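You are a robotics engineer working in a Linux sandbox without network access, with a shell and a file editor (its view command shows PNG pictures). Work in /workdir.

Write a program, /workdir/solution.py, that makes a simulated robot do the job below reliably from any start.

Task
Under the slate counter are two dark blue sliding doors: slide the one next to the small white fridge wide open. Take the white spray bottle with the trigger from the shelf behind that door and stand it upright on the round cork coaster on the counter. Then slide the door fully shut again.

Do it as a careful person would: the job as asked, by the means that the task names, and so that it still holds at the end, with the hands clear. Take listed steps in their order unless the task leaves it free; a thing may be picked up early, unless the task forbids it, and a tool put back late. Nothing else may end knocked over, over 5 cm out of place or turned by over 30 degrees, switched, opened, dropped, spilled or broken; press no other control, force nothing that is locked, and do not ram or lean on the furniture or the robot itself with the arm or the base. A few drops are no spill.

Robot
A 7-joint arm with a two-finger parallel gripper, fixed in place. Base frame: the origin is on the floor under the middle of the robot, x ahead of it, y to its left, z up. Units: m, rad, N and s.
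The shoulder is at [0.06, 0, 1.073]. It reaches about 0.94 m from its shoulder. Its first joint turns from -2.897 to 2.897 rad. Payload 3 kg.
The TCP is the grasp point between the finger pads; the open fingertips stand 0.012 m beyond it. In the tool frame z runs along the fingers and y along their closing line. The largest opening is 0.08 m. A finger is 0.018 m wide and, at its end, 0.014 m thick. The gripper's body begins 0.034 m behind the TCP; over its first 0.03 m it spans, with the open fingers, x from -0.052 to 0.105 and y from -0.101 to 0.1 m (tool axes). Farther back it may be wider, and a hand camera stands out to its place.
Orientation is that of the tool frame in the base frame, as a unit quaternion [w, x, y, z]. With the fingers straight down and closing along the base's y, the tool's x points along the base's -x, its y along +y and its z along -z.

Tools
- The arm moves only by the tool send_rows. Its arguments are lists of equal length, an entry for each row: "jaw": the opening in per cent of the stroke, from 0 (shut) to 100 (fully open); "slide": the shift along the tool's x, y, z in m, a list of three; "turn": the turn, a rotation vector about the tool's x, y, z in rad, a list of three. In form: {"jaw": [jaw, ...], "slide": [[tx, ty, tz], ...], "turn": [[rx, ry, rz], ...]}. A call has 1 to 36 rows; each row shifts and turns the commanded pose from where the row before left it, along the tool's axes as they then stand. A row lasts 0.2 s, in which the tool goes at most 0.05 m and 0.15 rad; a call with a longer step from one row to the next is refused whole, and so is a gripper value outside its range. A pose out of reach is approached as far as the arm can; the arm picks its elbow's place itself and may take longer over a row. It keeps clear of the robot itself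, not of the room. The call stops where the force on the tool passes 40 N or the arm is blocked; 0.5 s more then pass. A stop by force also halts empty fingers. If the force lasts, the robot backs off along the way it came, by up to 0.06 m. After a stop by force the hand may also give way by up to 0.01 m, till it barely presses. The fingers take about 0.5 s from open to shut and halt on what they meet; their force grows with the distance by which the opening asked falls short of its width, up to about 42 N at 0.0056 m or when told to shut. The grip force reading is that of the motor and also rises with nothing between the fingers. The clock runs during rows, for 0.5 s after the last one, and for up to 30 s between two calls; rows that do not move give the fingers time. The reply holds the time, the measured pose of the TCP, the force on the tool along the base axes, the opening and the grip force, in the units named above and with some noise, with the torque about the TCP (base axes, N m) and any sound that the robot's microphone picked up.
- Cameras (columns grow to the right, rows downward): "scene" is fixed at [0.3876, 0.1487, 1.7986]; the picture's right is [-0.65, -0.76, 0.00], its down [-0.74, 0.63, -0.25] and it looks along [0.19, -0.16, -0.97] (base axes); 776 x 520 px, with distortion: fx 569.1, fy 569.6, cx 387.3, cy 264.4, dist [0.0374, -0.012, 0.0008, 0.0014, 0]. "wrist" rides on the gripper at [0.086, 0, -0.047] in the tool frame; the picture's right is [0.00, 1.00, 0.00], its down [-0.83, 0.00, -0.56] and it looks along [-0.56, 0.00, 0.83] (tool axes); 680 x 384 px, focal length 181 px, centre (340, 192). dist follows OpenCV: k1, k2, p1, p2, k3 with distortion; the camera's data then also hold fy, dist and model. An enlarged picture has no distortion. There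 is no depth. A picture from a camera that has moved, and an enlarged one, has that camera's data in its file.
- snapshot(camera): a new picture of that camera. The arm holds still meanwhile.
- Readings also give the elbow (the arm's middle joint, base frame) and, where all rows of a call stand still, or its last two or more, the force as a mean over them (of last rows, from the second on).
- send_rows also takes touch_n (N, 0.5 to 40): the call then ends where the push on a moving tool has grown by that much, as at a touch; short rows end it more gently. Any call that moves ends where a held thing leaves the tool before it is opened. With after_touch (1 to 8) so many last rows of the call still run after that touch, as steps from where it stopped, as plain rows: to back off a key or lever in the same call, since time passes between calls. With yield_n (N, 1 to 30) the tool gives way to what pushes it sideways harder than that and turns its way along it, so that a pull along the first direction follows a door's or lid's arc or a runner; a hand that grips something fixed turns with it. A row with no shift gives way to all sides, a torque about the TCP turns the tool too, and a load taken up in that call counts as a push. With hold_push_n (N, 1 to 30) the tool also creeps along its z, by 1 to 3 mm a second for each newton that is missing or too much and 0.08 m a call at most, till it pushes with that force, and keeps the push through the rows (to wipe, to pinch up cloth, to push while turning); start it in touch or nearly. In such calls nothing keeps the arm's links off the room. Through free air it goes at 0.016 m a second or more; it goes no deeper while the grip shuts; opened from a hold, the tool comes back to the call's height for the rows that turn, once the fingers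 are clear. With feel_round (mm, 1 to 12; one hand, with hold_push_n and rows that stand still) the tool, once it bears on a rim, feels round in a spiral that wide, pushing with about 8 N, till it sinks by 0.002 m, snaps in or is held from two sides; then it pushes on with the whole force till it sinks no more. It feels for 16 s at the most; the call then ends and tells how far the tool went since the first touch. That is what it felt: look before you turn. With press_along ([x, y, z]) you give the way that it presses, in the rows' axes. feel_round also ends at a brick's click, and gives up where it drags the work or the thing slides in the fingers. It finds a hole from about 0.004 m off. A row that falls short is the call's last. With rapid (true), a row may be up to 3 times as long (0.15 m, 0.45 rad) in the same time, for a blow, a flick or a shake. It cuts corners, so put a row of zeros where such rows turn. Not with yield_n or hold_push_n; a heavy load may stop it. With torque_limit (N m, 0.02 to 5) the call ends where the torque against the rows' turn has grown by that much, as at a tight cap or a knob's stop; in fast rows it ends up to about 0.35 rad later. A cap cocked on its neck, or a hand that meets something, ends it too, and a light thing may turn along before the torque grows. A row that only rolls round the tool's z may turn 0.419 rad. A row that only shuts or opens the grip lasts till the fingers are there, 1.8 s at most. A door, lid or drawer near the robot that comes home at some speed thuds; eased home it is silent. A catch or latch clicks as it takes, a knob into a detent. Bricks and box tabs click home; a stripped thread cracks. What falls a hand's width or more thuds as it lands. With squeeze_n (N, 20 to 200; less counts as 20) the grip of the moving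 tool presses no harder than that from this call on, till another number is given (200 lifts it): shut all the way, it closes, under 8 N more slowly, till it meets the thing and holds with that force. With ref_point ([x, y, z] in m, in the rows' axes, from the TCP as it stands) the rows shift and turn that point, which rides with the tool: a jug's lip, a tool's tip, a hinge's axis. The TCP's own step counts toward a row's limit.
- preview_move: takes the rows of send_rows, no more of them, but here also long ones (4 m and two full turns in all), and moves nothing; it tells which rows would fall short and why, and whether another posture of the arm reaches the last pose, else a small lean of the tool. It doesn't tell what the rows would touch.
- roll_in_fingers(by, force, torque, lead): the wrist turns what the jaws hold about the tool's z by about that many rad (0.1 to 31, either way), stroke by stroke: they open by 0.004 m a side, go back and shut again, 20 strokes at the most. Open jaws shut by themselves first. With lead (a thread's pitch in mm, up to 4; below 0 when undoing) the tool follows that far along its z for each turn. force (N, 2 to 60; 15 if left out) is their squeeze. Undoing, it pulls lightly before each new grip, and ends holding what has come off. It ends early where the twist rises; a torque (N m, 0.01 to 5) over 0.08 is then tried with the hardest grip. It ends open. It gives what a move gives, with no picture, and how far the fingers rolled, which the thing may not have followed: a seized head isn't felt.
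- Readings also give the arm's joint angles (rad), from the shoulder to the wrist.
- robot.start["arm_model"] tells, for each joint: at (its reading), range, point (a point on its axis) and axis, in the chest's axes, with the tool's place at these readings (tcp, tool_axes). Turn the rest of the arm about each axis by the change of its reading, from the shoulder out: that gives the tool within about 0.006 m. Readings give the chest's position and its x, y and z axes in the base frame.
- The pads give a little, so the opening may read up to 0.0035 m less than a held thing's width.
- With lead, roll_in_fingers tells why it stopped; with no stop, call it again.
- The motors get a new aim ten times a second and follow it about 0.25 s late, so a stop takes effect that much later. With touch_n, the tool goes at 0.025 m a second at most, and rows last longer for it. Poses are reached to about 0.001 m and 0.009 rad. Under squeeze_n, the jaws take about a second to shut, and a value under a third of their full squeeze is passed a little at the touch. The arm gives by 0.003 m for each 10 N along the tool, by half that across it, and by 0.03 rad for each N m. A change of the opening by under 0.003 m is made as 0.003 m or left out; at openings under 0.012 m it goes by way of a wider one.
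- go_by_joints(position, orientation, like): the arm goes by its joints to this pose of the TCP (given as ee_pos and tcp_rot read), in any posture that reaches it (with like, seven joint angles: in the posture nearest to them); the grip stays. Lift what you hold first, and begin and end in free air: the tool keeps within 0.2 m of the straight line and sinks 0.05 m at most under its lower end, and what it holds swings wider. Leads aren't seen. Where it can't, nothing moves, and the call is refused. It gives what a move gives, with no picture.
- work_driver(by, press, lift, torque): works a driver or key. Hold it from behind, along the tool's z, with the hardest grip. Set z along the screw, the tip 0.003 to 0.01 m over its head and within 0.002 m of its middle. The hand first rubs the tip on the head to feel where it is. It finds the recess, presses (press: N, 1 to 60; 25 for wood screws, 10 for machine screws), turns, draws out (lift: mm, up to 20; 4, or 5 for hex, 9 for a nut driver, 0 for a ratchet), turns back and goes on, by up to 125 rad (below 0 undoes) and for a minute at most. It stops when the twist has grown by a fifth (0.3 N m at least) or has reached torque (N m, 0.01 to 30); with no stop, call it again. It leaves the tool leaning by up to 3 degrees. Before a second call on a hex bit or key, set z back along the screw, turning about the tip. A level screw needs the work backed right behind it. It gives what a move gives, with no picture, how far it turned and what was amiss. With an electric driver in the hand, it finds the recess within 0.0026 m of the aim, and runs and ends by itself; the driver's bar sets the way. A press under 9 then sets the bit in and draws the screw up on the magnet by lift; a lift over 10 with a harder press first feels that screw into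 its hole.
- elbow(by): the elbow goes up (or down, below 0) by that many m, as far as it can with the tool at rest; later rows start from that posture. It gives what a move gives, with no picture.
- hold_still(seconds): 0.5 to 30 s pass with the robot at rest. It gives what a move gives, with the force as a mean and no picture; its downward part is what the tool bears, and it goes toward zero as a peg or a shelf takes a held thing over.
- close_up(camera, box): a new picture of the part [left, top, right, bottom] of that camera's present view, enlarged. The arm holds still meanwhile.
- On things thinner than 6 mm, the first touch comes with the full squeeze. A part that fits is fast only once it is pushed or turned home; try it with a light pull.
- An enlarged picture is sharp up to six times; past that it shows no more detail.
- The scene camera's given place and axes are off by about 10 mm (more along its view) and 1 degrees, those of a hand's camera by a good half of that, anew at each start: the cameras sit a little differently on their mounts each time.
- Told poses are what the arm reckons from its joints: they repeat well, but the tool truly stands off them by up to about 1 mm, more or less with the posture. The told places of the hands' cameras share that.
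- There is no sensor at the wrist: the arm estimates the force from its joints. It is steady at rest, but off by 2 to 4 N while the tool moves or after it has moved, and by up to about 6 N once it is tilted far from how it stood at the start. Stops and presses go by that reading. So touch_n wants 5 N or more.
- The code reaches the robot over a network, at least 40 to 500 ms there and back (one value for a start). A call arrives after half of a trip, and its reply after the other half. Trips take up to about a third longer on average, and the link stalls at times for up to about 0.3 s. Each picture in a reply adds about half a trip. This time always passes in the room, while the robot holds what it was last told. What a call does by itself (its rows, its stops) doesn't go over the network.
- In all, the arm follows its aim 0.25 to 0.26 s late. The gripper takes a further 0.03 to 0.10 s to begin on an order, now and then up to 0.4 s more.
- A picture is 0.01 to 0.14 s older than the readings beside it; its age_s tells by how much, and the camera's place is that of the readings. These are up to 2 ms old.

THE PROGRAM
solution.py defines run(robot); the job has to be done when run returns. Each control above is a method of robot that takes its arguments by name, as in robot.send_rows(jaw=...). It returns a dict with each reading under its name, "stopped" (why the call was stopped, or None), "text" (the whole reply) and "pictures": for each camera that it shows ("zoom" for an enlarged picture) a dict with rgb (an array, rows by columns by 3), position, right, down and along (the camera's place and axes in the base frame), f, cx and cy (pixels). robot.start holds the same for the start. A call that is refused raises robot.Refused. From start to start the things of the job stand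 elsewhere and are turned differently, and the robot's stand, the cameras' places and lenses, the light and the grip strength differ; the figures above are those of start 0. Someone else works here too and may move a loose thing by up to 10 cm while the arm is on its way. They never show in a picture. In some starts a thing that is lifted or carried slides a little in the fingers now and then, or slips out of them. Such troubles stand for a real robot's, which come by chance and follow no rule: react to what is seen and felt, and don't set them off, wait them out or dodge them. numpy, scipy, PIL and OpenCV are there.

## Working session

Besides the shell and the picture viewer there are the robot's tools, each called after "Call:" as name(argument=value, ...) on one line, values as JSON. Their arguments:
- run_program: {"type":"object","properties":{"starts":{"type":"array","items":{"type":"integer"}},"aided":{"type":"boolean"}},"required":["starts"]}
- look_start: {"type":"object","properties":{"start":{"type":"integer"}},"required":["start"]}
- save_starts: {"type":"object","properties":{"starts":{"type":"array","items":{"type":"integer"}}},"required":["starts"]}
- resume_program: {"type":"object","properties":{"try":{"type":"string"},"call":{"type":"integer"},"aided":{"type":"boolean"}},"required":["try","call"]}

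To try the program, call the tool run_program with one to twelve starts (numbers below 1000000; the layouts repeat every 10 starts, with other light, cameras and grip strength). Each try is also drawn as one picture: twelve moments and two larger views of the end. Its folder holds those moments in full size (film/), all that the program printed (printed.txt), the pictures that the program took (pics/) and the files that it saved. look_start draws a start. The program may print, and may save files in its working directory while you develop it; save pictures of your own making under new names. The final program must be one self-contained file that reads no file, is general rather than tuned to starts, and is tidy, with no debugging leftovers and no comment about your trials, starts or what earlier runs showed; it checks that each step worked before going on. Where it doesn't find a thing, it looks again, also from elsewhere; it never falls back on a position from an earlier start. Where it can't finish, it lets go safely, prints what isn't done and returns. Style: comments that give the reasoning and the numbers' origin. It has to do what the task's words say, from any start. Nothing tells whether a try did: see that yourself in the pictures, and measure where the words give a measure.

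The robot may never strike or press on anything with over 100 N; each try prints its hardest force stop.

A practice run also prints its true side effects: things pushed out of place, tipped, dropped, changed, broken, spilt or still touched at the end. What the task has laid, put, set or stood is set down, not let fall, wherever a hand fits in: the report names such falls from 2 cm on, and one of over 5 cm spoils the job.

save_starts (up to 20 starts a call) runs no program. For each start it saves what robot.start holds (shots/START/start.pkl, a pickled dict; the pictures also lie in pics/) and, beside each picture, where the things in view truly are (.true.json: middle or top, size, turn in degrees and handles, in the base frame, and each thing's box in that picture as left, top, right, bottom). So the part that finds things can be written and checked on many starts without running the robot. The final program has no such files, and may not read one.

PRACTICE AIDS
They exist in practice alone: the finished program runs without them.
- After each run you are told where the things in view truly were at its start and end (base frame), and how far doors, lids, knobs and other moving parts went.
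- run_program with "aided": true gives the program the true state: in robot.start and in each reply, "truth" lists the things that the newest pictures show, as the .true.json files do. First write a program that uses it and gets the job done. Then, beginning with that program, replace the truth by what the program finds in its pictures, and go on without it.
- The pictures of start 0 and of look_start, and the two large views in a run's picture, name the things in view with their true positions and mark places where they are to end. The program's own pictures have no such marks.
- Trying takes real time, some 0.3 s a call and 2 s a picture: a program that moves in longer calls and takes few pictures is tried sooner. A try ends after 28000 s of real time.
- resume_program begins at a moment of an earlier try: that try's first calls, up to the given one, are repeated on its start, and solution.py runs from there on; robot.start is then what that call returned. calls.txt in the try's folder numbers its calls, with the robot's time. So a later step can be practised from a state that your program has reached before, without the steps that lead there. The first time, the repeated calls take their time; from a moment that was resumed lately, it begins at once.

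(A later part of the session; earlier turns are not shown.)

```bash
cd /workdir; ls; wc -l fin/final.py solution.py; sed -n 1,330p fin/final.py
```

```text
dev
fin
pics
runs
shots
solution.py
start0
  1232 fin/final.py
  1334 solution.py
  2566 total
"""Slide the door by the fridge open, stand the spray bottle on the coaster, and slide the door shut.

Places are in the kitchen frame, which is found from the pictures. Its origin is on the floor under the handle of
the shut door; u points into the counter, v to the left (the way the door opens) and z up. Lengths are in m, forces
in N, and angles in rad, but for the hand's yaw, pitch and roll, which are in degrees. The sizes of furniture,
bottle and coaster were measured on them; those of the robot come from its description.

Arm plans postures, Body makes the robot's calls, Eye finds things in pictures, and Job holds the steps.
"""
import cv2
import numpy as np
from scipy.interpolate import interp1d
from scipy.spatial.transform import Rotation

deg = np.radians
IN, LEFT, UP = np.eye(3)


class Trouble(Exception):
    """A step did not work."""


# ---------------------------------------------------------------- geometry

def vec(*values):
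    return np.array(values, float)


def rz(angle):
    c, s, o = np.cos(angle), np.sin(angle), np.zeros(np.shape(angle))
    return np.stack([c, -s, o, s, c, o, o, o, o + 1], -1).reshape(o.shape + (3, 3))


def ry(angle):
    c, s, o = np.cos(angle), np.sin(angle), np.zeros(np.shape(angle))
    return np.stack([c, o, s, o, o + 1, o, -s, o, c], -1).reshape(o.shape + (3, 3))


def wrap(angle):
    return (angle + np.pi) % (2 * np.pi) - np.pi


def turned(rotation_vector):
    return Rotation.from_rotvec(rotation_vector).as_matrix()


def hand(yaw=0.0, pitch=0.0, roll=0.0):
    """Tool axes: level, facing the counter, camera on top; then turned left, dipped and rolled."""
    return rz(deg(yaw)) @ ry(deg(pitch + 90)) @ rz(deg(roll + 180))


def ahead(yaw):
    return rz(deg(yaw)) @ IN


def level(direction):
    flat = direction * vec(1, 1, 0)
    return flat / np.linalg.norm(flat)


def line(*corners, step=0.03):
    """Points along a polyline, at most `step` apart."""
    points = [corners[0]]
    for a, b in zip(corners, corners[1:]):
        points.extend(np.linspace(a, b, 1 + max(1, int(np.ceil(np.linalg.norm(b - a) / step))))[1:])
    return points


def box(u0, u1, v0, v1, z0, z1):
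    return [[u0, v0, z0], [u1, v1, z1]]


def box_distance(points, boxes):
    """Distance to the nearest box; negative inside one."""
    d = np.maximum(boxes[:, 0] - points[..., None, :], points[..., None, :] - boxes[:, 1])
    return (np.linalg.norm(np.maximum(d, 0), axis=-1) + np.minimum(d.max(-1), 0)).min(-1)


def tube(radius, low, high):
    """Corners of an upright cylinder."""
    return np.array([(radius * np.cos(a), radius * np.sin(a), z)
                     for a in deg(np.arange(0, 360, 24)) for z in (low, high)])


def slab(half, *outline):
    """Corners of a plate with this (y, z) outline that reaches `half` either way along x."""
    return np.array([(x, y, z) for y, z in outline for x in (-half, half)])


# ---------------------------------------------------------------- measured sizes

SHELF, COASTER_TOP = 0.44, 0.916  # the coaster is 6 mm thick and lies on a counter 0.91 high
UNDER_COUNTER = 0.8               # a foot lower than this is in the cupboard
TRAVEL = 0.54                     # of the door, from stop to stop
ON_HANDLE = -0.008                # u of the TCP on the handle: the fingertips stay 8 mm off the door's stile

# What the arm keeps clear of. Loose things are boxed generously.
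ROOM = np.array([
    box(-0.025, 1, -2, 2, 0.87, 0.91),      # counter slab
    box(-0.02, 0.04, -2, 2, 0.825, 0.9),    # rail under it
    box(-0.025, 1, -2, -0.032, 0, 0.9),     # fridge and frame post
    box(-0.08, 0, -0.68, -0.55, 0.3, 0.9),  # fridge handle
    box(-0.02, 1, 0.51, 2, 0, 0.9),         # both doors, when open
    box(0.09, 1, -2, 2, 0, 0.40),           # under the shelf
    box(0.30, 1, -2, 2, 0.9, 1.25),         # things along the wall
    box(0.23, 1, 0.47, 2, 0.9, 1.2),        # dish soap
    box(0.15, 1, -2, 0.08, 0.9, 1.25),      # big basket
    box(0.55, 1, -2, 2, 0, 3),              # wall
    box(-3, 1, -2, -1.0, 0, 3),             # stove
    box(-1.1, -0.58, 0.66, 1.15, 0, 0.95),  # chair
])
# Entered only on straight, slow paths: the doorway while the door is at work, else the space over the shelf.
DOORWAY, SHELF_SPACE = box(-0.02, 1, -2, 2, 0, 0.9), box(0.08, 1, -2, 2, 0, 0.9)
# The robot's own plate, column, camera mast and first link, in the base frame.
STAND = np.array([box(-0.21, 0.17, -0.15, 0.22, 0.69, 0.745), box(-0.08, 0.08, -0.05, 0.11, 0, 0.7),
                  box(-0.2, -0.14, 0.14, 0.2, 0.7, 2.5), box(-0.04, 0.14, -0.08, 0.08, 0.7, 1.14)])

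# Upright edges of the shut front: u, v, lower and upper end, and whether light and blue rise towards the right.
DOOR_EDGES = np.array([
    (-0.0050, 0.0055, 0.50, 0.62, 0.5, -1),   # the handle
    (-0.0072, -0.0055, 0.50, 0.62, -1, 0),
    (0.0162, -0.0100, 0.45, 0.78, 1, -0.5),   # the door's stile; these three move with the door
    (0.0121, -0.0286, 0.45, 0.78, -1, 0),     # the gap beside it
    (-0.0140, -0.0324, 0.45, 0.78, 1, 0),     # the frame post
    (-0.0143, -0.0615, 0.45, 0.78, 0.5, -1),  # the white fridge
    (-0.0098, 0.5855, 0.30, 0.70, -1, 0),     # the near end of the other door
    (0.0046, 0.5842, 0.30, 0.70, -1, 0),
    (0.0127, 0.5787, 0.30, 0.70, 1, 1),
])

PALM = slab(0.02, (-0.1, -0.034), (0.1, -0.034), (-0.1, -0.06), (0.1, -0.06))  # in tool axes
# One finger in tool axes, y counted from its pad: its outline, and the edges where the dark pad meets lighter ground.
FINGER = slab(0.0105, (0, 0.012), (0.0145, 0.012), (0, -0.005), (0.012, -0.04), (0.036, -0.04))
FINGER_EDGES = np.array([
    [(0.0100, 0.0094, -0.0043), (0.0088, 0.0097, 0.0120)], [(-0.0069, 0.0080, -0.0047), (0.0101, 0.0081, -0.0047)],
    [(0.0088, 0.0097, 0.0120), (0.0097, 0.0145, 0.0111)], [(0.0097, 0.0145, 0.0111), (0.0097, 0.0145, -0.0042)]])

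# The bottle, from the middle of its foot, with y towards the nozzle. It is told from all else by its teal parts.
TEAL_PARTS = [
    tube(0.0161, 0.2086, 0.2247),                                                         # collar
    tube(0.0102, 0.2247, 0.245),                                                          # stem
    slab(0.005, (0.0315, 0.252), (0.0395, 0.252), (0.0395, 0.222), (0.0468, 0.222)),      # trigger, upper half
    slab(0.005, (0.0395, 0.2015), (0.0445, 0.2015), (0.0395, 0.222), (0.0468, 0.222)),    # trigger, lower half
    slab(0.0072, (0.0445, 0.2523), (0.0445, 0.2673), (0.0579, 0.2523), (0.0579, 0.2673)),  # nozzle
]
HEAD = slab(0.0102, (-0.03, 0.269), (0.0444, 0.269), (0.0444, 0.2494), (0.0147, 0.2386), (-0.035, 0.2386))
BODY = np.vstack([tube(1, 0, 0.1) * vec(0.032, 0.056, 1), tube(0.016, 0.18, 0.22)])
BOTTLE_BALLS = [(0, y, z, 0.035) for y in (-0.025, 0.025) for z in (0.035, 0.09)] + [
    (0, 0, 0.14, 0.035), (0, 0.035, 0.245, 0.028), (0, -0.02, 0.255, 0.025)]
# At this height the 0.03 wide neck takes a finger between the shoulder (0.18) and the trigger's tip (0.2015),
# and the collar above keeps the bottle from sliding through the grip.
NECK = 0.189
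# Hanging by its collar, the bottle may work its way behind the pads, which then shut to less than this. It stays
# caught there, up to 0.02 nearer the palm, and drops 0.03 at most, till a finger is wedged behind the trigger.
BEHIND_PADS = 0.027
NOZZLE = vec(0, 0.057, 0.26)  # the middle of its front face


# ---------------------------------------------------------------- planning

class Arm:
    """Kinematics and planning. The robot does not keep clear of the room, so each posture is chosen here."""

    # Shoulder to elbow, elbow to wrist, wrist to TCP: the steps between the joints' points in arm_model.
    UPPER, FORE, TOOL = vec(0.0825, 0, 0.316), vec(-0.0825, 0, 0.384), vec(-0.088, 0, 0.207)
    STRETCHED = np.arctan2(UPPER[0], UPPER[2]) - np.arctan2(FORE[0], FORE[2])
    # Balls that cover the links and the hand: index into frames(), centre in that frame, radius.
    LINKS = [(0, -0.07, 0, -0.11, 0.065), (0, 0, -0.055, 0, 0.068), (0, 0, 0, 0, 0.068), (0, 0, 0.055, 0, 0.068),
             (1, -0.07, 0, 0.09, 0.062), (2, 0, 0, -0.22, 0.06), (2, 0, 0.04, -0.17, 0.048),
             (2, 0, 0.07, -0.115, 0.04), (2, 0, 0.082, -0.06, 0.046), (2, 0, 0.075, 0, 0.057),
             (2, 0, 0.035, 0, 0.057), (2, 0, -0.008, 0, 0.055), (3, -0.088, 0, -0.04, 0.048),
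             (3, -0.088, 0, 0.01, 0.05), (3, -0.088, 0, 0.06, 0.05), (4, 0.04, -0.045, -0.125, 0.036)]
    HAND = [(4, 0, y, -0.067, 0.038) for y in (-0.072, -0.025, 0.025, 0.072)] + [
        (4, 0.088, 0, -0.066, 0.024), (4, 0, 0.045, -0.01, 0.024), (4, 0, -0.045, -0.01, 0.024)]

    def __init__(self, start):
        self.low, self.high = np.array(start["arm_model"]["range"]).T
        self.shoulder = np.array(start["chest position"]) + start["arm_model"]["point"][0]
        self.origin, self.yaw = np.zeros(3), 0.0  # of the kitchen frame in the base frame; Eye finds them
        self.keep_out = [DOORWAY]                 # further boxes for routes; a standing bottle's comes second
        self.load = []                            # balls for what the hand holds
        self.dice = np.random.default_rng(0)

    def to_base(self, points):
        return points @ rz(-self.yaw) + self.origin

    def to_room(self, points):
        return (points - self.origin) @ rz(self.yaw)

    def frames(self, q):
        """(place, axes) of upper arm, elbow, forearm, wrist and tool, for any stack of postures."""
        upper = rz(q[..., 0] - self.yaw) @ ry(q[..., 1]) @ rz(q[..., 2])
        bent = upper @ ry(q[..., 3])
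        fore = bent @ rz(q[..., 4])
        last = fore @ ry(q[..., 5])
        elbow = self.to_room(self.shoulder) + upper @ self.UPPER
        wrist = elbow + bent @ self.FORE
        tool = wrist + last @ self.TOOL, last @ rz(q[..., 6])
        return (elbow, upper), (elbow, bent), (wrist, fore), (wrist, last), tool

    def postures(self, place, axes):
        """All postures for a tool pose: the last joint is swept, the other six follow in closed form."""
        q7 = np.arange(self.low[6], self.high[6], 0.02)
        last = axes @ rz(-q7)
        reach = place - last @ self.TOOL - self.to_room(self.shoulder)
        a, b = np.linalg.norm(self.UPPER), np.linalg.norm(self.FORE)
        with np.errstate(invalid="ignore"):  # out of reach gives NaN, which the last line drops
            q4 = self.STRETCHED + np.arccos(((reach ** 2).sum(1) - a * a - b * b) / (2 * a * b))
            d4 = ry(-q4) @ self.UPPER + self.FORE      # shoulder to wrist, in the axes of joint 4
            d6 = np.einsum("nji,nj->ni", last, reach)  # the same in those of joint 6
            spread = np.arccos(d4[:, 2] / np.hypot(d6[:, 0], d6[:, 2]))
        found = []
        for side in (1, -1):
            q6 = wrap(side * spread - np.arctan2(d6[:, 0], d6[:, 2]))
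            d5 = np.einsum("nij,nj->ni", ry(q6), d6)
            q5 = wrap(np.arctan2(0, d4[:, 0]) - np.arctan2(d5[:, 1], d5[:, 0]))
            r = rz(self.yaw) @ last @ ry(-q6) @ rz(-q5) @ ry(-q4)  # left to the shoulder's z-y-z joints
            for s in (1, -1):
                found.append(np.stack([np.arctan2(s * r[:, 1, 2], s * r[:, 0, 2]),
                                       s * np.arccos(r[:, 2, 2].clip(-1, 1)),
                                       np.arctan2(s * r[:, 2, 1], -s * r[:, 2, 0]), q4, q5, q6, q7], 1))
        q = np.vstack(found)
        return q[self.slack(q) > 0.012]  # poses are reached to 0.009 rad

    def slack(self, q):
        """Angle left to the nearest joint limit or to the stretched elbow."""
        return np.minimum(np.minimum(q - self.low, self.high - q).min(-1), q[..., 3] - self.STRETCHED)

    def clearance(self, q, with_hand=True, also=()):
        """Least distance of arm, hand and load from the room, the stand and the arm itself."""
        frames, balls = self.frames(q), self.LINKS + self.HAND + self.load
        centres = np.stack([frames[k][0] + frames[k][1] @ vec(x, y, z) for k, x, y, z, _ in balls], -2)
        radii, n = np.array(balls)[:, 4], len(self.LINKS)
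        room = (box_distance(centres, np.array([*ROOM, *also])) - radii)[..., :None if with_hand else n]
        stand = box_distance(self.to_base(centres[..., 1:, :]), STAND) - radii[1:]
        # Hand and load can meet only the first eight balls; the others are the wrist that bears them.
        apart = np.linalg.norm(centres[..., :8, None, :] - centres[..., None, n:, :], axis=-1)
        own = apart - radii[:8, None] - radii[n:]
        return np.minimum(np.minimum(room.min(-1), stand.min(-1)), own.min((-1, -2)))

    def tracks(self, poses, with_hand=True):
        """The cheapest chain of postures along the poses, for each posture at the first one: [(cost, chain)].

        Dynamic programming from the last pose back. A cost of 1 stands for 0.03 m of clearance, for 0.15 rad
        of slack, or for a step of 0.14 rad; a step of 0.4 rad would swing the tool off its line.
        """
        costs = chains = None
        for place, axes in poses[::-1]:
            q = self.postures(place, axes)
            clear = self.clearance(q, with_hand)
            q, clear = q[clear > 0.004], clear[clear > 0.004]  # twice the error of the kitchen frame
            strain = (0.03 / clear) ** 2 + 0.15 / self.slack(q)
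            if chains is None:
                costs, chains = strain, q[:, None]
            else:
                jumps = np.linalg.norm(q[:, None] - chains[:, 0], axis=-1)
                onward = np.where(jumps < 0.4, costs + 50 * jumps ** 2, np.inf)
                costs = strain + onward.min(1)
                chains = np.concatenate([q[:, None], chains[onward.argmin(1)]], 1)[costs < np.inf]
                costs = costs[costs < np.inf]
            if not len(costs):
                return []
        return list(zip(costs / len(poses), chains))

    def levelled(self, q):
        """The nearby posture in which the hand is level, with its x axis upright (Newton steps)."""
        for _ in range(2):
            lean = self.frames(q + np.vstack([np.zeros(7), 1e-4 * np.eye(7)]))[-1][1][:, :2, 0]
            q = q - np.linalg.pinv((lean[1:] - lean[0]).T / 1e-4, 0.05) @ lean[0]
        return q

    def advance(self, a, b, safe, most=60):
        """Postures from a towards b in steps of 0.15 rad, as far as they are safe; b is the last if it was reached."""
        steps, q = [], a
        while len(steps) < most and q is not b:
            left = np.linalg.norm(b - q)
            q = b if left < 0.2 else q + (b - q) * 0.15 / left
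            if self.load and q is not b:
                q = self.levelled(q)
            if np.linalg.norm(b - q) > left - 0.03 and q is not b:  # levelling undid the step
                break
            steps.append(q)
        good = safe(np.array(steps)) if steps else []
        return steps[:int(np.argmin(np.append(good, False)))]

    def route(self, start, goals, margin):
        """Postures from start to one of the goals (RRT-connect, then short cuts), or None.

        With a load the hand stays level: on sloping fingers a slipping bottle would run off the pads.
        """
        ends = np.vstack([start, goals])
        tight = np.minimum(self.clearance(ends, also=self.keep_out), margin) - 0.004

        def safe(q):
            # Near an end that has less room than the margin, the demand grows from what that end has.
            need = (tight + 0.04 * np.linalg.norm(q[:, None] - ends, axis=-1)).min(1).clip(None, margin)
            return (self.clearance(q, also=self.keep_out) > need) & (self.slack(q) > 0.01)

        def grow(tree, aim, most):
            nodes, parents = tree
            at = int(np.linalg.norm(np.array(nodes) - aim, axis=1).argmin())
            for q in self.advance(nodes[at], aim, safe, most):
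                nodes.append(q)
                parents.append(at)
                at = len(nodes) - 1
            return at

        def branch(tree, at):
            return [] if at is None else [tree[0][at]] + branch(tree, tree[1][at])

        trees = [([start], [None]), (list(goals), [None] * len(goals))]
        for turn in range(1200):  # turn 0 tries the direct way
            one, other = trees[turn % 2], trees[1 - turn % 2]
            tip = grow(one, self.dice.uniform(self.low, self.high), 6) if turn else 0
            meet = grow(other, one[0][tip], 60)
            if other[0][meet] is one[0][tip]:
                path = branch(one, tip)[::-1] + branch(other, meet)[1:]
                break
        else:
            return None
        path = path[::-1] if turn % 2 else path
        for _ in range(80 if turn else 0):
            i, j = sorted(self.dice.choice(len(path), 2, replace=False))
            cut = self.advance(path[i], path[j], safe)
            if cut and cut[-1] is path[j] and len(cut) <= j - i:
                path[i + 1:j + 1] = cut
        return path


# ---------------------------------------------------------------- moving
```

```bash
cd /workdir; sed -n 330,780p fin/final.py
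```

```text
# ---------------------------------------------------------------- moving

class Body:
    """The robot's calls, in the kitchen frame and with their outcome checked."""

    def __init__(self, robot):
        self.robot, self.state, self.arm = robot, robot.start, Arm(robot.start)
        self.jaw = 100.0

    def call(self, name, **arguments):
        try:
            reply = getattr(self.robot, name)(**arguments)
        except self.robot.Refused as refusal:
            raise Trouble(f"{name} was refused: {refusal}") from None
        if "ee_pos" in reply:
            self.state = reply
        return reply

    @property
    def posture(self):
        return np.array(self.state["joint angles"])

    @property
    def place(self):
        return self.arm.to_room(np.array(self.state["ee_pos"]))

    @property
    def axes(self):
        return rz(-self.arm.yaw) @ Rotation.from_quat(np.roll(self.state["tcp_rot"], -1)).as_matrix()

    @property
    def pose(self):
        return self.place, self.axes

    @property
    def force(self):
        return np.array(self.state["contact_force"]) @ rz(self.arm.yaw)

    @property
    def gap(self):
        return self.state["finger_gap"]

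    def grip(self, gap):
        """Open or shut the fingers. Four rows (0.8 s) cover their delay and their 0.5 s stroke."""
        self.jaw = 100 * gap / 0.08
        self.call("send_rows", jaw=[self.jaw] * 4, slide=[[0, 0, 0]] * 4, turn=[[0, 0, 0]] * 4)

    def shift(self, by, step=0.015, axes=None, **options):
        """A straight move of the tool, by `step` and 0.05 rad a row; tells whether something stopped it."""
        start = self.axes
        turn = np.zeros(3) if axes is None else Rotation.from_matrix(start.T @ axes).as_rotvec()
        n = int(np.clip(np.ceil(max(np.linalg.norm(by) / step, np.linalg.norm(turn) / 0.05)), 1, 36))
        slides = [(by / n @ start @ turned(turn * i / n)).tolist() for i in range(n)]
        reply = self.call("send_rows", jaw=[self.jaw] * n, slide=slides, turn=[(turn / n).tolist()] * n, **options)
        return bool(reply["stopped"])

    def creep_to(self, place, axes=None, within=0.003):
        """A slow straight move on which nothing is to be touched; 8 N is twice the force reading's error."""
        if self.shift(place - self.place, 0.005, axes, touch_n=8) or np.linalg.norm(self.place - place) > within:
            raise Trouble("the hand did not get to its place")

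    def take_posture(self, q, pose=None):
        """Go by the joints. The arm's model is good to 0.006 m; 0.35 rad off would be another posture."""
        place, axes = pose or self.arm.frames(q)[-1]
        turn = np.roll(Rotation.from_matrix(rz(self.arm.yaw) @ axes).as_quat(), 1)
        reply = self.call("go_by_joints", position=self.arm.to_base(place).tolist(), orientation=turn.tolist(),
                          like=q.tolist())
        if reply["stopped"] or np.linalg.norm(self.place - place) > 0.006 or np.abs(self.posture - q).max() > 0.35:
            raise Trouble(f"the arm did not get to its posture ({reply['stopped'] or 'it fell short'})")

    def steer(self, chain):
        """Bring the elbow to where the chain has it, in steps so small that the tool stays put."""
        pose = self.pose
        wanted = chain[np.linalg.norm(self.arm.frames(chain)[-1][0] - pose[0], axis=1).argmin()]
        options = self.arm.postures(*pose)
        for _ in range(3):
            near = options[np.abs(options - self.posture).max(1) < 0.15]
            if not len(near):
                break
            q = near[np.linalg.norm(near - wanted, axis=1).argmin()]
            if np.abs(q - self.posture).max() < 0.06:
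                break
            self.take_posture(q, pose)

    def sway_to(self, chain):
        """Take the tool through the poses of these postures, by rows that speed up and slow down like a cosine."""
        places = self.arm.frames(chain)[-1][0]
        far = np.linalg.norm(np.diff(places, axis=0), axis=1).sum()
        # 35 rows for each root of a metre make 0.1 m/s² at most, which the bottle feels like a slope of 0.6 degrees.
        n = int(np.clip(max(35 * np.sqrt(far), 20 * np.linalg.norm(chain[-1] - chain[0])), 4, 36))
        shares = (1 - np.cos(np.linspace(0, np.pi, n + 1))) / 2
        places, axes = self.arm.frames(interp1d(np.linspace(0, 1, len(chain)), chain, axis=0)(shares))[-1]
        places[0], axes[0] = self.pose
        slides = np.einsum("ni,nij->nj", np.diff(places, axis=0), axes[:-1])
        turns = Rotation.from_matrix(axes[:-1].transpose(0, 2, 1) @ axes[1:]).as_rotvec()
        reply = self.call("send_rows", jaw=[self.jaw] * n, slide=slides.tolist(), turn=turns.tolist())
        if reply["stopped"] or np.linalg.norm(self.place - places[-1]) > 0.006:
            raise Trouble(f"the hand did not get along its way ({reply['stopped'] or 'it fell short'})")

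    def carry(self, path):
        """Follow the postures without the jerks of moves by the joints. In rows the arm picks its own elbow, so
        go in pieces, the shorter the less room there is, and bring the elbow back to the path after each."""
        marks = np.r_[0, np.cumsum(np.linalg.norm(np.diff(path, axis=0), axis=1) + 1e-9)]
        along, done = interp1d(marks, path, axis=0), 0.0
        while done < marks[-1]:
            room = self.arm.clearance(along(np.linspace(done, min(done + 0.6, marks[-1]), 5)), with_hand=False)
            end = done + np.clip(6 * room.min(), 0.15, 0.6)
            end = end if end < marks[-1] - 0.05 else marks[-1]
            self.sway_to(along(np.linspace(done, end, 13)))
            if np.abs(self.posture - along(end)).max() > 0.06:
                self.take_posture(along(end))
            done = end

    def follow(self, path, stray=0.01, longest=0.7):
        """Go through the postures; with no load, in one call wherever they lie on a line to within `stray` rad."""
        path, i = np.array([self.posture, *path]), 0
        if self.arm.load and len(path) > 1:
            return self.carry(path)
        while i < len(path) - 1:
            j = i + 1
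            while j + 1 < len(path):
                chord, between = path[j + 1] - path[i], path[i:j + 1] - path[i]
                off = between - np.outer((between @ chord / (chord @ chord + 1e-9)).clip(0, 1), chord)
                if np.abs(chord).max() > longest or np.abs(off).max() > stray:
                    break
                j += 1
            self.take_posture(path[j])
            i = j

    def travel(self, plans):
        """Go through free air to the start of one of the cheapest plans (cost, chain, ...); return that plan."""
        if not plans:
            raise Trouble("the place is out of the arm's reach")
        plans = [(plan[0] + 0.15 * np.linalg.norm(plan[1][0] - self.posture), *plan[1:]) for plan in plans]
        plans.sort(key=lambda plan: plan[0])
        # If there is no way, or a call is refused: shorter calls, then dearer plans and thinner margins.
        for spread, margin, longest in ((0.3, 0.05, 0.7), (0.3, 0.05, 0.35), (1.5, 0.03, 0.35), (20, 0.015, 0.15)):
            good = [plan for plan in plans if plan[0] <= plans[0][0] + spread]
            path = self.arm.route(self.posture, [plan[1][0] for plan in good], margin)
            if path is None:
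                continue
            try:
                self.follow(path[1:], 0.03, longest)
            except Trouble:
                if self.state.get("stopped"):  # it met something or lost its load: do not push on
                    raise
                continue
            return min(good, key=lambda plan: np.abs(plan[1][0] - path[-1]).max())
        raise Trouble("no free way was found")


# ---------------------------------------------------------------- seeing

def best_fit(score, guess, spread, rounds=20, draws=200):
    """Maximise by the cross-entropy method: draw values, keep the best tenth, draw again around those.

    It stays within six spreads of the guess: farther off, a good score would be a chance likeness.
    """
    dice, mean, cover = np.random.default_rng(0), np.array(guess, float), np.diag(np.square(spread))
    low, high = mean - 6 * np.array(spread), mean + 6 * np.array(spread)
    for _ in range(rounds):
        drawn = dice.multivariate_normal(mean, cover, draws).clip(low, high)
        steps = drawn[np.argsort(-score(drawn))[:draws // 10]] - mean
        mean, cover = mean + steps.mean(0), 0.3 * cover + 0.7 * steps.T @ steps / len(steps)
    return mean, score(mean[None])[0]


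def ramp(values, low, high):
    """0 at `low`, 1 at `high`: a soft threshold."""
    return ((values - low) / (high - low)).clip(0, 1)


def read(image, pixels):
    """The image's values at these pixels; NaN outside it."""
    grid = np.float32(pixels).reshape(len(pixels), -1, 2)
    return cv2.remap(image, grid, None, cv2.INTER_LINEAR, borderValue=np.nan).reshape(pixels.shape[:-1])


def contrast(image, lines, width, strong):
    """For each line of pixels, from -1 to 1: is the image higher on its right than on its left?"""
    along = np.gradient(lines, axis=-2)
    side = width * along[..., ::-1] * vec(-1, 1) / (np.linalg.norm(along, axis=-1, keepdims=True) + 1e-9)
    return np.tanh(np.nan_to_num(read(image, lines + side) - read(image, lines - side)) / strong).mean(-1)


class Picture:
    """A picture with its camera. Colours are taken as ratios, so that brightness does not matter."""

    # The fingertips in the wrist camera's axes. An error of its mount (a shift, then a small rotation vector)
    # turns about this point, so that the tilt can be found later without undoing the fit to the fingers.
    PIVOT = vec(0, 0.037, 0.092)

    def __init__(self, data, white=1):
        self.place, self.axes = np.array(data["position"]), np.array([data["right"], data["down"], data["along"]]).T
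        self.focal, self.centre = vec(data["f"], data.get("fy", data["f"])), vec(data["cx"], data["cy"]) - 0.5
        self.radial = data.get("dist", [0, 0])[:2]
        # The blur and the added 12 levels keep the grain of dark parts out of the ratios.
        self.colours = cv2.GaussianBlur(np.float32(data["rgb"]), (0, 0), 0.7) + 12
        red, green, blue = cv2.split(self.colours / white)
        self.light = np.log((red + green + blue) / 3)
        self.blue = cv2.GaussianBlur(np.log(blue / red), (0, 0), 0.8)
        self.green = cv2.GaussianBlur(np.log(green / red), (0, 0), 0.8)
        # From -1 to 1. Grey lacks no red; the bottle's teal lacks 0.2 of it in glare, else 0.3 or more.
        self.teal = 2 * ramp((np.minimum(green, blue) - red) / green, 0.05, 0.17) - 1

    def project(self, points, mount):
        """Pixels of points in the base frame."""
        seen = (points - self.place) @ self.axes - mount[..., :3]
        seen = seen - np.cross(mount[..., 3:], seen - self.PIVOT)
        flat = seen[..., :2] / seen[..., 2:].clip(1e-3)
        r2 = (flat ** 2).sum(-1, keepdims=True).clip(0, 1)
        return self.centre + self.focal * flat * (1 + self.radial[0] * r2 + self.radial[1] * r2 ** 2)

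    def rays(self, pixels):
        """Rough lines of sight in the base frame."""
        return np.c_[(pixels - self.centre) / self.focal, np.ones(len(pixels))] @ self.axes.T


class Bottle:
    """Where the bottle is, as six numbers: the middle of its neck, its lean (a level rotation vector), its turn."""

    def __init__(self, numbers):
        self.numbers = np.array(numbers, float)
        self.neck, self.turn = self.numbers[:3], self.numbers[5]
        self.axes = turned([*self.numbers[3:5], 0]) @ rz(self.turn)
        self.foot = self.neck - NECK * self.axes[:, 2]

    def point(self, points):
        return self.foot + points @ self.axes.T

    def moved(self, before, after):
        """Where it gets to in a hand that goes from one pose to another."""
        swing = after[1] @ before[1].T
        axes = swing @ self.axes
        neck = after[0] + swing @ (self.neck - before[0])
        return Bottle([*neck, -axes[1, 2], axes[0, 2], np.arctan2(-axes[0, 1], axes[1, 1])])


class Eye:
    """There is no depth, so each thing is found by fitting its measured shape to the pictures."""

    def __init__(self, body):
        self.body, self.arm = body, body.arm
        self.mount, self.white = np.zeros(6), 1  # the wrist camera's error of mount and its colour cast
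        self.door_views = []

    def look(self):
        """A wrist picture. What the hand hides speaks neither for nor against the bottle."""
        body = self.body
        picture = Picture(body.call("snapshot", camera="wrist")["pictures"]["wrist"], self.white)
        finger = FINGER + body.gap / 2 * LEFT
        for part in (finger, finger * vec(1, -1, 1), PALM):
            picture.teal[self.covered(picture, body.place + part @ body.axes.T) & (picture.teal < 0)] = 0
        return picture

    def look_from_above(self):
        return Picture(self.body.call("snapshot", camera="scene")["pictures"]["scene"])

    def covered(self, picture, points):
        """The pixels within the outline of these points."""
        outline = cv2.convexHull(np.int32(picture.project(self.arm.to_base(points), self.mount).clip(-2000, 2000)))
        return cv2.fillConvexPoly(np.zeros(picture.light.shape, np.uint8), outline, 1) > 0

    def find_kitchen(self, pictures):
        """Set the kitchen frame to a few cm: the upright plane that is dark blue for the 1.18 m of both doors
        and white for the 0.58 m of the fridge on their right. Returns about the share of the blue it explains."""
        samples = []
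        for picture in pictures:
            rows, columns = np.mgrid[4:picture.light.shape[0]:8, 4:picture.light.shape[1]:8].reshape(2, -1)
            light, blue, green = (cv2.blur(image, (4, 4))[rows, columns] - np.median(image)
                                  for image in (picture.light, picture.blue, picture.green))
            tint = blue - green / 2  # against the median, which is the grey of slate and floor
            door = ramp(tint, 0.08, 0.2) * (light < 0.6)
            white = ramp(light, 0.5, 0.8) * ramp(np.abs(tint), 0.2, 0.1) * (np.abs(green) < 0.1)
            rays = picture.rays(np.c_[columns, rows])
            samples.append(np.c_[np.tile(picture.place, (len(rays), 1)), rays, door, white])
        x, y, z, dx, dy, dz, door, white = np.vstack(samples).T

        def score(fronts):
            cos, sin = np.cos(fronts[:, :1]), np.sin(fronts[:, :1])
            far = (fronts[:, 1:2] - x * cos - y * sin) / (dx * cos + dy * sin + 1e-9)
            v = (y + far * dy) * cos - (x + far * dx) * sin - fronts[:, 2:]
            hit = (far > 0) & (np.abs(z + far * dz - 0.45) < 0.39)
            # White before the doors costs nothing: it may be the arm.
            return ((hit & (np.abs(v - 0.57) < 0.59)) @ (door - 0.35 * (1 - white))
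                    + (hit & (np.abs(v + 0.35) < 0.29)) @ (white - 0.5) / 2) / (door.sum() + 10)

        # Every yaw, distance and side from which the arm could work the door; in batches, to spare memory.
        grid = np.mgrid[-1.6:1.7:0.1, 0.35:0.95:0.05, -0.8:0.5:0.2].reshape(3, -1).T
        scores = np.concatenate([score(batch) for batch in np.array_split(grid, 60)])
        (yaw, u, v), quality = best_fit(score, grid[scores.argmax()], [0.06, 0.04, 0.12], rounds=12)
        self.arm.yaw, self.arm.origin = yaw, rz(yaw) @ vec(u, v, 0)
        return quality

    def calibrate(self):
        """Find the wrist camera's shift (some 6 mm) and colour cast from the open fingers. Best quality: 1."""
        body = self.body
        picture = Picture(body.call("close_up", camera="wrist", box=[200, 210, 480, 368])["pictures"]["zoom"])
        # Before the dark door, the brightest twelfth is neutral: the fingers' grey links, or the fridge.
        unclipped = picture.colours[picture.colours.max(2) < 260]
        white = np.median(unclipped[np.argsort(-unclipped.sum(1))[:len(unclipped) // 12]], 0)
        self.white = white / white.mean()
        one = np.linspace(FINGER_EDGES[:, 0], FINGER_EDGES[:, 1], 10, axis=1)[:, 1:-1] + body.gap / 2 * LEFT
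        edges = self.arm.to_base(body.place + np.vstack([one, one[:, ::-1] * vec(1, -1, 1)]) @ body.axes.T)

        def score(width):
            return lambda mounts: contrast(picture.light, picture.project(edges, mounts[:, None, None]),
                                           width, 0.8).mean(1)

        # Wide edges catch a far-off guess; narrow ones then make the fit exact.
        mount, _ = best_fit(score(5), np.zeros(6), [0.006, 0.006, 0.009, 0, 0, 0.005], rounds=8, draws=3000)
        self.mount, quality = best_fit(score(1.2), mount, [0.001, 0.001, 0.002, 0, 0, 0.005])
        return quality

    def match_door(self, picture, edges, poses, width):
        """Up to 1 for each step of light or blue that shows. A pose: the kitchen's yaw, x, y; the camera's tilt."""
        lines = np.linspace(edges[:, [0, 1, 2]], edges[:, [0, 1, 3]], 16, axis=1)
        points = np.einsum("nij,ekj->neki", rz(poses[:, 0]), lines) + (poses[:, 1:4] * vec(1, 1, 0))[:, None, None]
        pixels = picture.project(points, (self.mount + poses * vec(0, 0, 0, 1, 1, 1))[:, None, None])
        return (contrast(picture.light, pixels, width, 0.4) @ edges[:, 4]
                + contrast(picture.blue, pixels, width + 0.7, 0.15) @ edges[:, 5])

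    def study_front(self):
        """Look, and fit the kitchen frame and the camera's tilt to all views of the shut door."""
        self.door_views.append(self.look())

        def score(width):
            # The last term holds the tilt near its stated size, 0.01 rad.
            return lambda poses: (np.mean([self.match_door(view, DOOR_EDGES, poses, width)
                                           for view in self.door_views], 0) - 150 * (poses[:, 3:] ** 2).sum(1))

        pose = vec(self.arm.yaw, *self.arm.origin[:2], 0, 0, 0)
        if len(self.door_views) == 1:
            pose, _ = best_fit(score(4), pose, [0.02, 0.04, 0.04, 0, 0, 0], rounds=8, draws=3000)
        pose, quality = best_fit(score(1), pose, [0.008, 0.004, 0.004, 0.005, 0.005, 0.002], rounds=25, draws=400)
        self.arm.yaw, self.arm.origin = pose[0], vec(*pose[1:3], 0)
        self.mount[3:] += pose[3:] * (len(self.door_views) > 1)  # one view cannot tell a tilt from a shift
        return quality

    def find_handle(self, picture, near):
        """How far the door stands open, searched for within 5 cm of `near`, and the quality of that."""
        shifts = near + np.arange(-0.05, 0.05, 0.0005)
        poses = np.array([[self.arm.yaw, *self.arm.to_base(v * LEFT)[:2], 0, 0, 0] for v in shifts])
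        match = self.match_door(picture, DOOR_EDGES[:3], poses, 1)
        return shifts[match.argmax()], match.max()

    def match_bottle(self, picture, candidates, lenient=False):
        """For each candidate: the teal within the outline that its teal parts would have, and that outline's area.

        Lenient also takes teal that is a pixel away, so that a blurred picture does not pass for a bad fit.
        """
        corners = np.vstack([*TEAL_PARTS, HEAD]) - NECK * UP
        axes = turned(candidates[:, 3:] * vec(1, 1, 0)) @ rz(candidates[:, 5])
        points = self.arm.to_base(candidates[:, None, :3] + corners @ axes.transpose(0, 2, 1))
        pixels = picture.project(points, self.mount).clip(-100, 800) + 100  # on a sheet with a blank border
        teal = cv2.dilate(picture.teal, None) if lenient else picture.teal
        sheet = np.pad(teal, ((100, 810 - teal.shape[0]), (100, 810 - teal.shape[1])))
        near_side = np.einsum("ni,ni->n", self.arm.to_room(picture.place) - candidates[:, :3], axes[:, :, 0]) > 0
        ends, results = np.cumsum([len(part) for part in TEAL_PARTS]), []
        for outline, side in zip(pixels, near_side):
            (left, top), (right, bottom) = np.int32(outline.min(0)), np.int32(outline.max(0)) + 2
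            canvas = np.zeros((bottom - top, right - left), np.float32)
            *parts, head = np.split(np.int32(16 * (outline - (left, top))), ends)  # in 16ths of a pixel
            for part in parts:
                cv2.fillConvexPoly(canvas, cv2.convexHull(part), 1, shift=4)
            for face in (head[int(side)::2], head[:4]):  # the white head's near side and top hide some teal
                cv2.fillConvexPoly(canvas, cv2.convexHull(face.copy()), 0, shift=4)
            inside = canvas * sheet[top:bottom, left:right]
            results.append((inside.sum(), np.count_nonzero(inside) + 10))
        return np.array(results).T

    def fit_bottle(self, pictures, guess, spread, rounds=20):
        """The best bottle near the guess, and its quality in each picture.

        The quality is near 1 where all of the outline is teal, under 0.5 at 1 cm to the side, -1 on no teal.
        """
        def score(candidates):
            return sum(self.match_bottle(picture, candidates)[0] for picture in pictures)

        numbers, _ = best_fit(score, guess.numbers, spread, rounds, draws=30 * np.count_nonzero(spread))
        qualities = [np.divide(*self.match_bottle(picture, numbers[None], True))[0] for picture in pictures]
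        return Bottle(numbers), qualities

    def find_bottle(self, pictures, height):
        """The bottle, if it stands at this height. It takes two pictures: in one, a turn looks like its mirror."""
        last, fits = pictures[-1], []
        eye = self.arm.to_room(last.place + last.axes @ self.mount[:3])
        _, _, sizes, middles = cv2.connectedComponentsWithStats(np.uint8(last.teal > 0))
        for ray in last.rays(middles[1:][sizes[1:, 4] > 40]) @ rz(self.arm.yaw):
            # Any teal patch may be collar and stem, if their height puts it on the shelf or the counter.
            spots = [eye + ray * (height + z - eye[2]) / ray[2] for z in (0.214, 0.22, 0.226, 0.232)]
            spots = [(u, v, height + NECK) for u, v, _ in spots if ray[2] < 0 and 0 < u < 0.45 and -0.05 < v < 0.6]
            for side in (0, 180) if spots else ():
                seeds = np.array([(*spot, 0, 0, deg(side + turn)) for spot in spots for turn in range(-75, 90, 15)])
                seed = Bottle(seeds[sum(self.match_bottle(picture, seeds)[0] for picture in pictures).argmax()])
                fits.append(self.fit_bottle(pictures, seed, [0.012, 0.006, 0, 0, 0, 0.3], rounds=8)[0].numbers)
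        if not fits:
            return None, [0]
        teal, area = np.sum([self.match_bottle(picture, np.array(fits)) for picture in pictures], 0)
        best = fits[(teal * (teal / area) ** 2).argmax()]  # a clean fit beats a big one on the teal label
        return self.fit_bottle(pictures, Bottle(best), [0.006, 0.003, 0.002, 0, 0, 0.2])

    def find_coaster(self, picture, mount, bottle=None):
        """The middle of the coaster's top, and about the share of it that shows.

        The counter is mapped in cells of 2 mm. The coaster is a disc of cork, 0.047 in radius, with no cork
        around it, which tells it from the wider baskets of the same colour.
        """
        grid = np.mgrid[-0.04:0.39:0.002, -0.02:0.62:0.002, COASTER_TOP:1].transpose(1, 2, 3, 0)[:, :, 0]
        pixels = picture.project(self.arm.to_base(grid), mount)
        hidden = np.float32(np.where(self.covered(picture, bottle.point(BODY)), np.nan, 0)) if bottle else 0
        light, blue, green = (read(image + hidden, pixels) for image in (picture.light, picture.blue, picture.green))
        if np.isnan(light).mean() > 0.9:
            return None, 0
        blue, green = blue - np.nanmedian(blue), green - np.nanmedian(green)  # against the slate
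        cork = (blue < -0.38) & (green > -0.5)                                # much less blue, but not red
        slate = (light < np.nanpercentile(light, 20) + 0.5) & (np.abs(green) < 0.2) & ~cork
        radius = 0.002 * np.hypot(*np.mgrid[-32:33, -32:33])

        def share(mask, inner, outer):
            ring = np.float32((radius >= inner) & (radius < outer))
            return cv2.filter2D(np.float32(mask), -1, ring / ring.sum())[32:-32, 32:-32]

        match = share(cork, 0, 0.047) - share(slate, 0, 0.047) - 5 * share(cork, 0.053, 0.064)
        best = np.unravel_index(match.argmax(), match.shape)
        return grid[32:-32, 32:-32][best], match[best]


# ---------------------------------------------------------------- the job

class Job:
    """The steps. A plan is (cost, chain of postures, whatever else its step needs to know)."""

    def __init__(self, robot):
        self.body = Body(robot)
        self.arm, self.eye = self.body.arm, Eye(self.body)
        self.door, self.door_moved = 0.0, False  # how far it stands open
        self.held = self.held_at = None          # the bottle as last seen in the hand, and the hand's pose then
        self.taken_from = self.left_at = None    # where its foot stood before the last grasp, and where it is now
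        self.coaster = None                      # the middle of its top, as last seen

    def plans(self, poses, *notes, extra=0.0, with_hand=True):
        return [(cost + extra, chain, *notes) for cost, chain in self.arm.tracks(poses, with_hand)]

    def roomy(self, plans, slack, with_hand=True):
        """Those of the cheapest plans that leave room for the centimetre by which a nearer look may alter them."""
        return [plan for plan in sorted(plans, key=lambda plan: plan[0])[:300]
                if self.arm.slack(plan[1]).min() > slack and self.arm.clearance(plan[1], with_hand).min() > 0.012]

    def go_near(self, poses):
        """Go to one of these poses, the earlier the better; tells whether any was within reach."""
```

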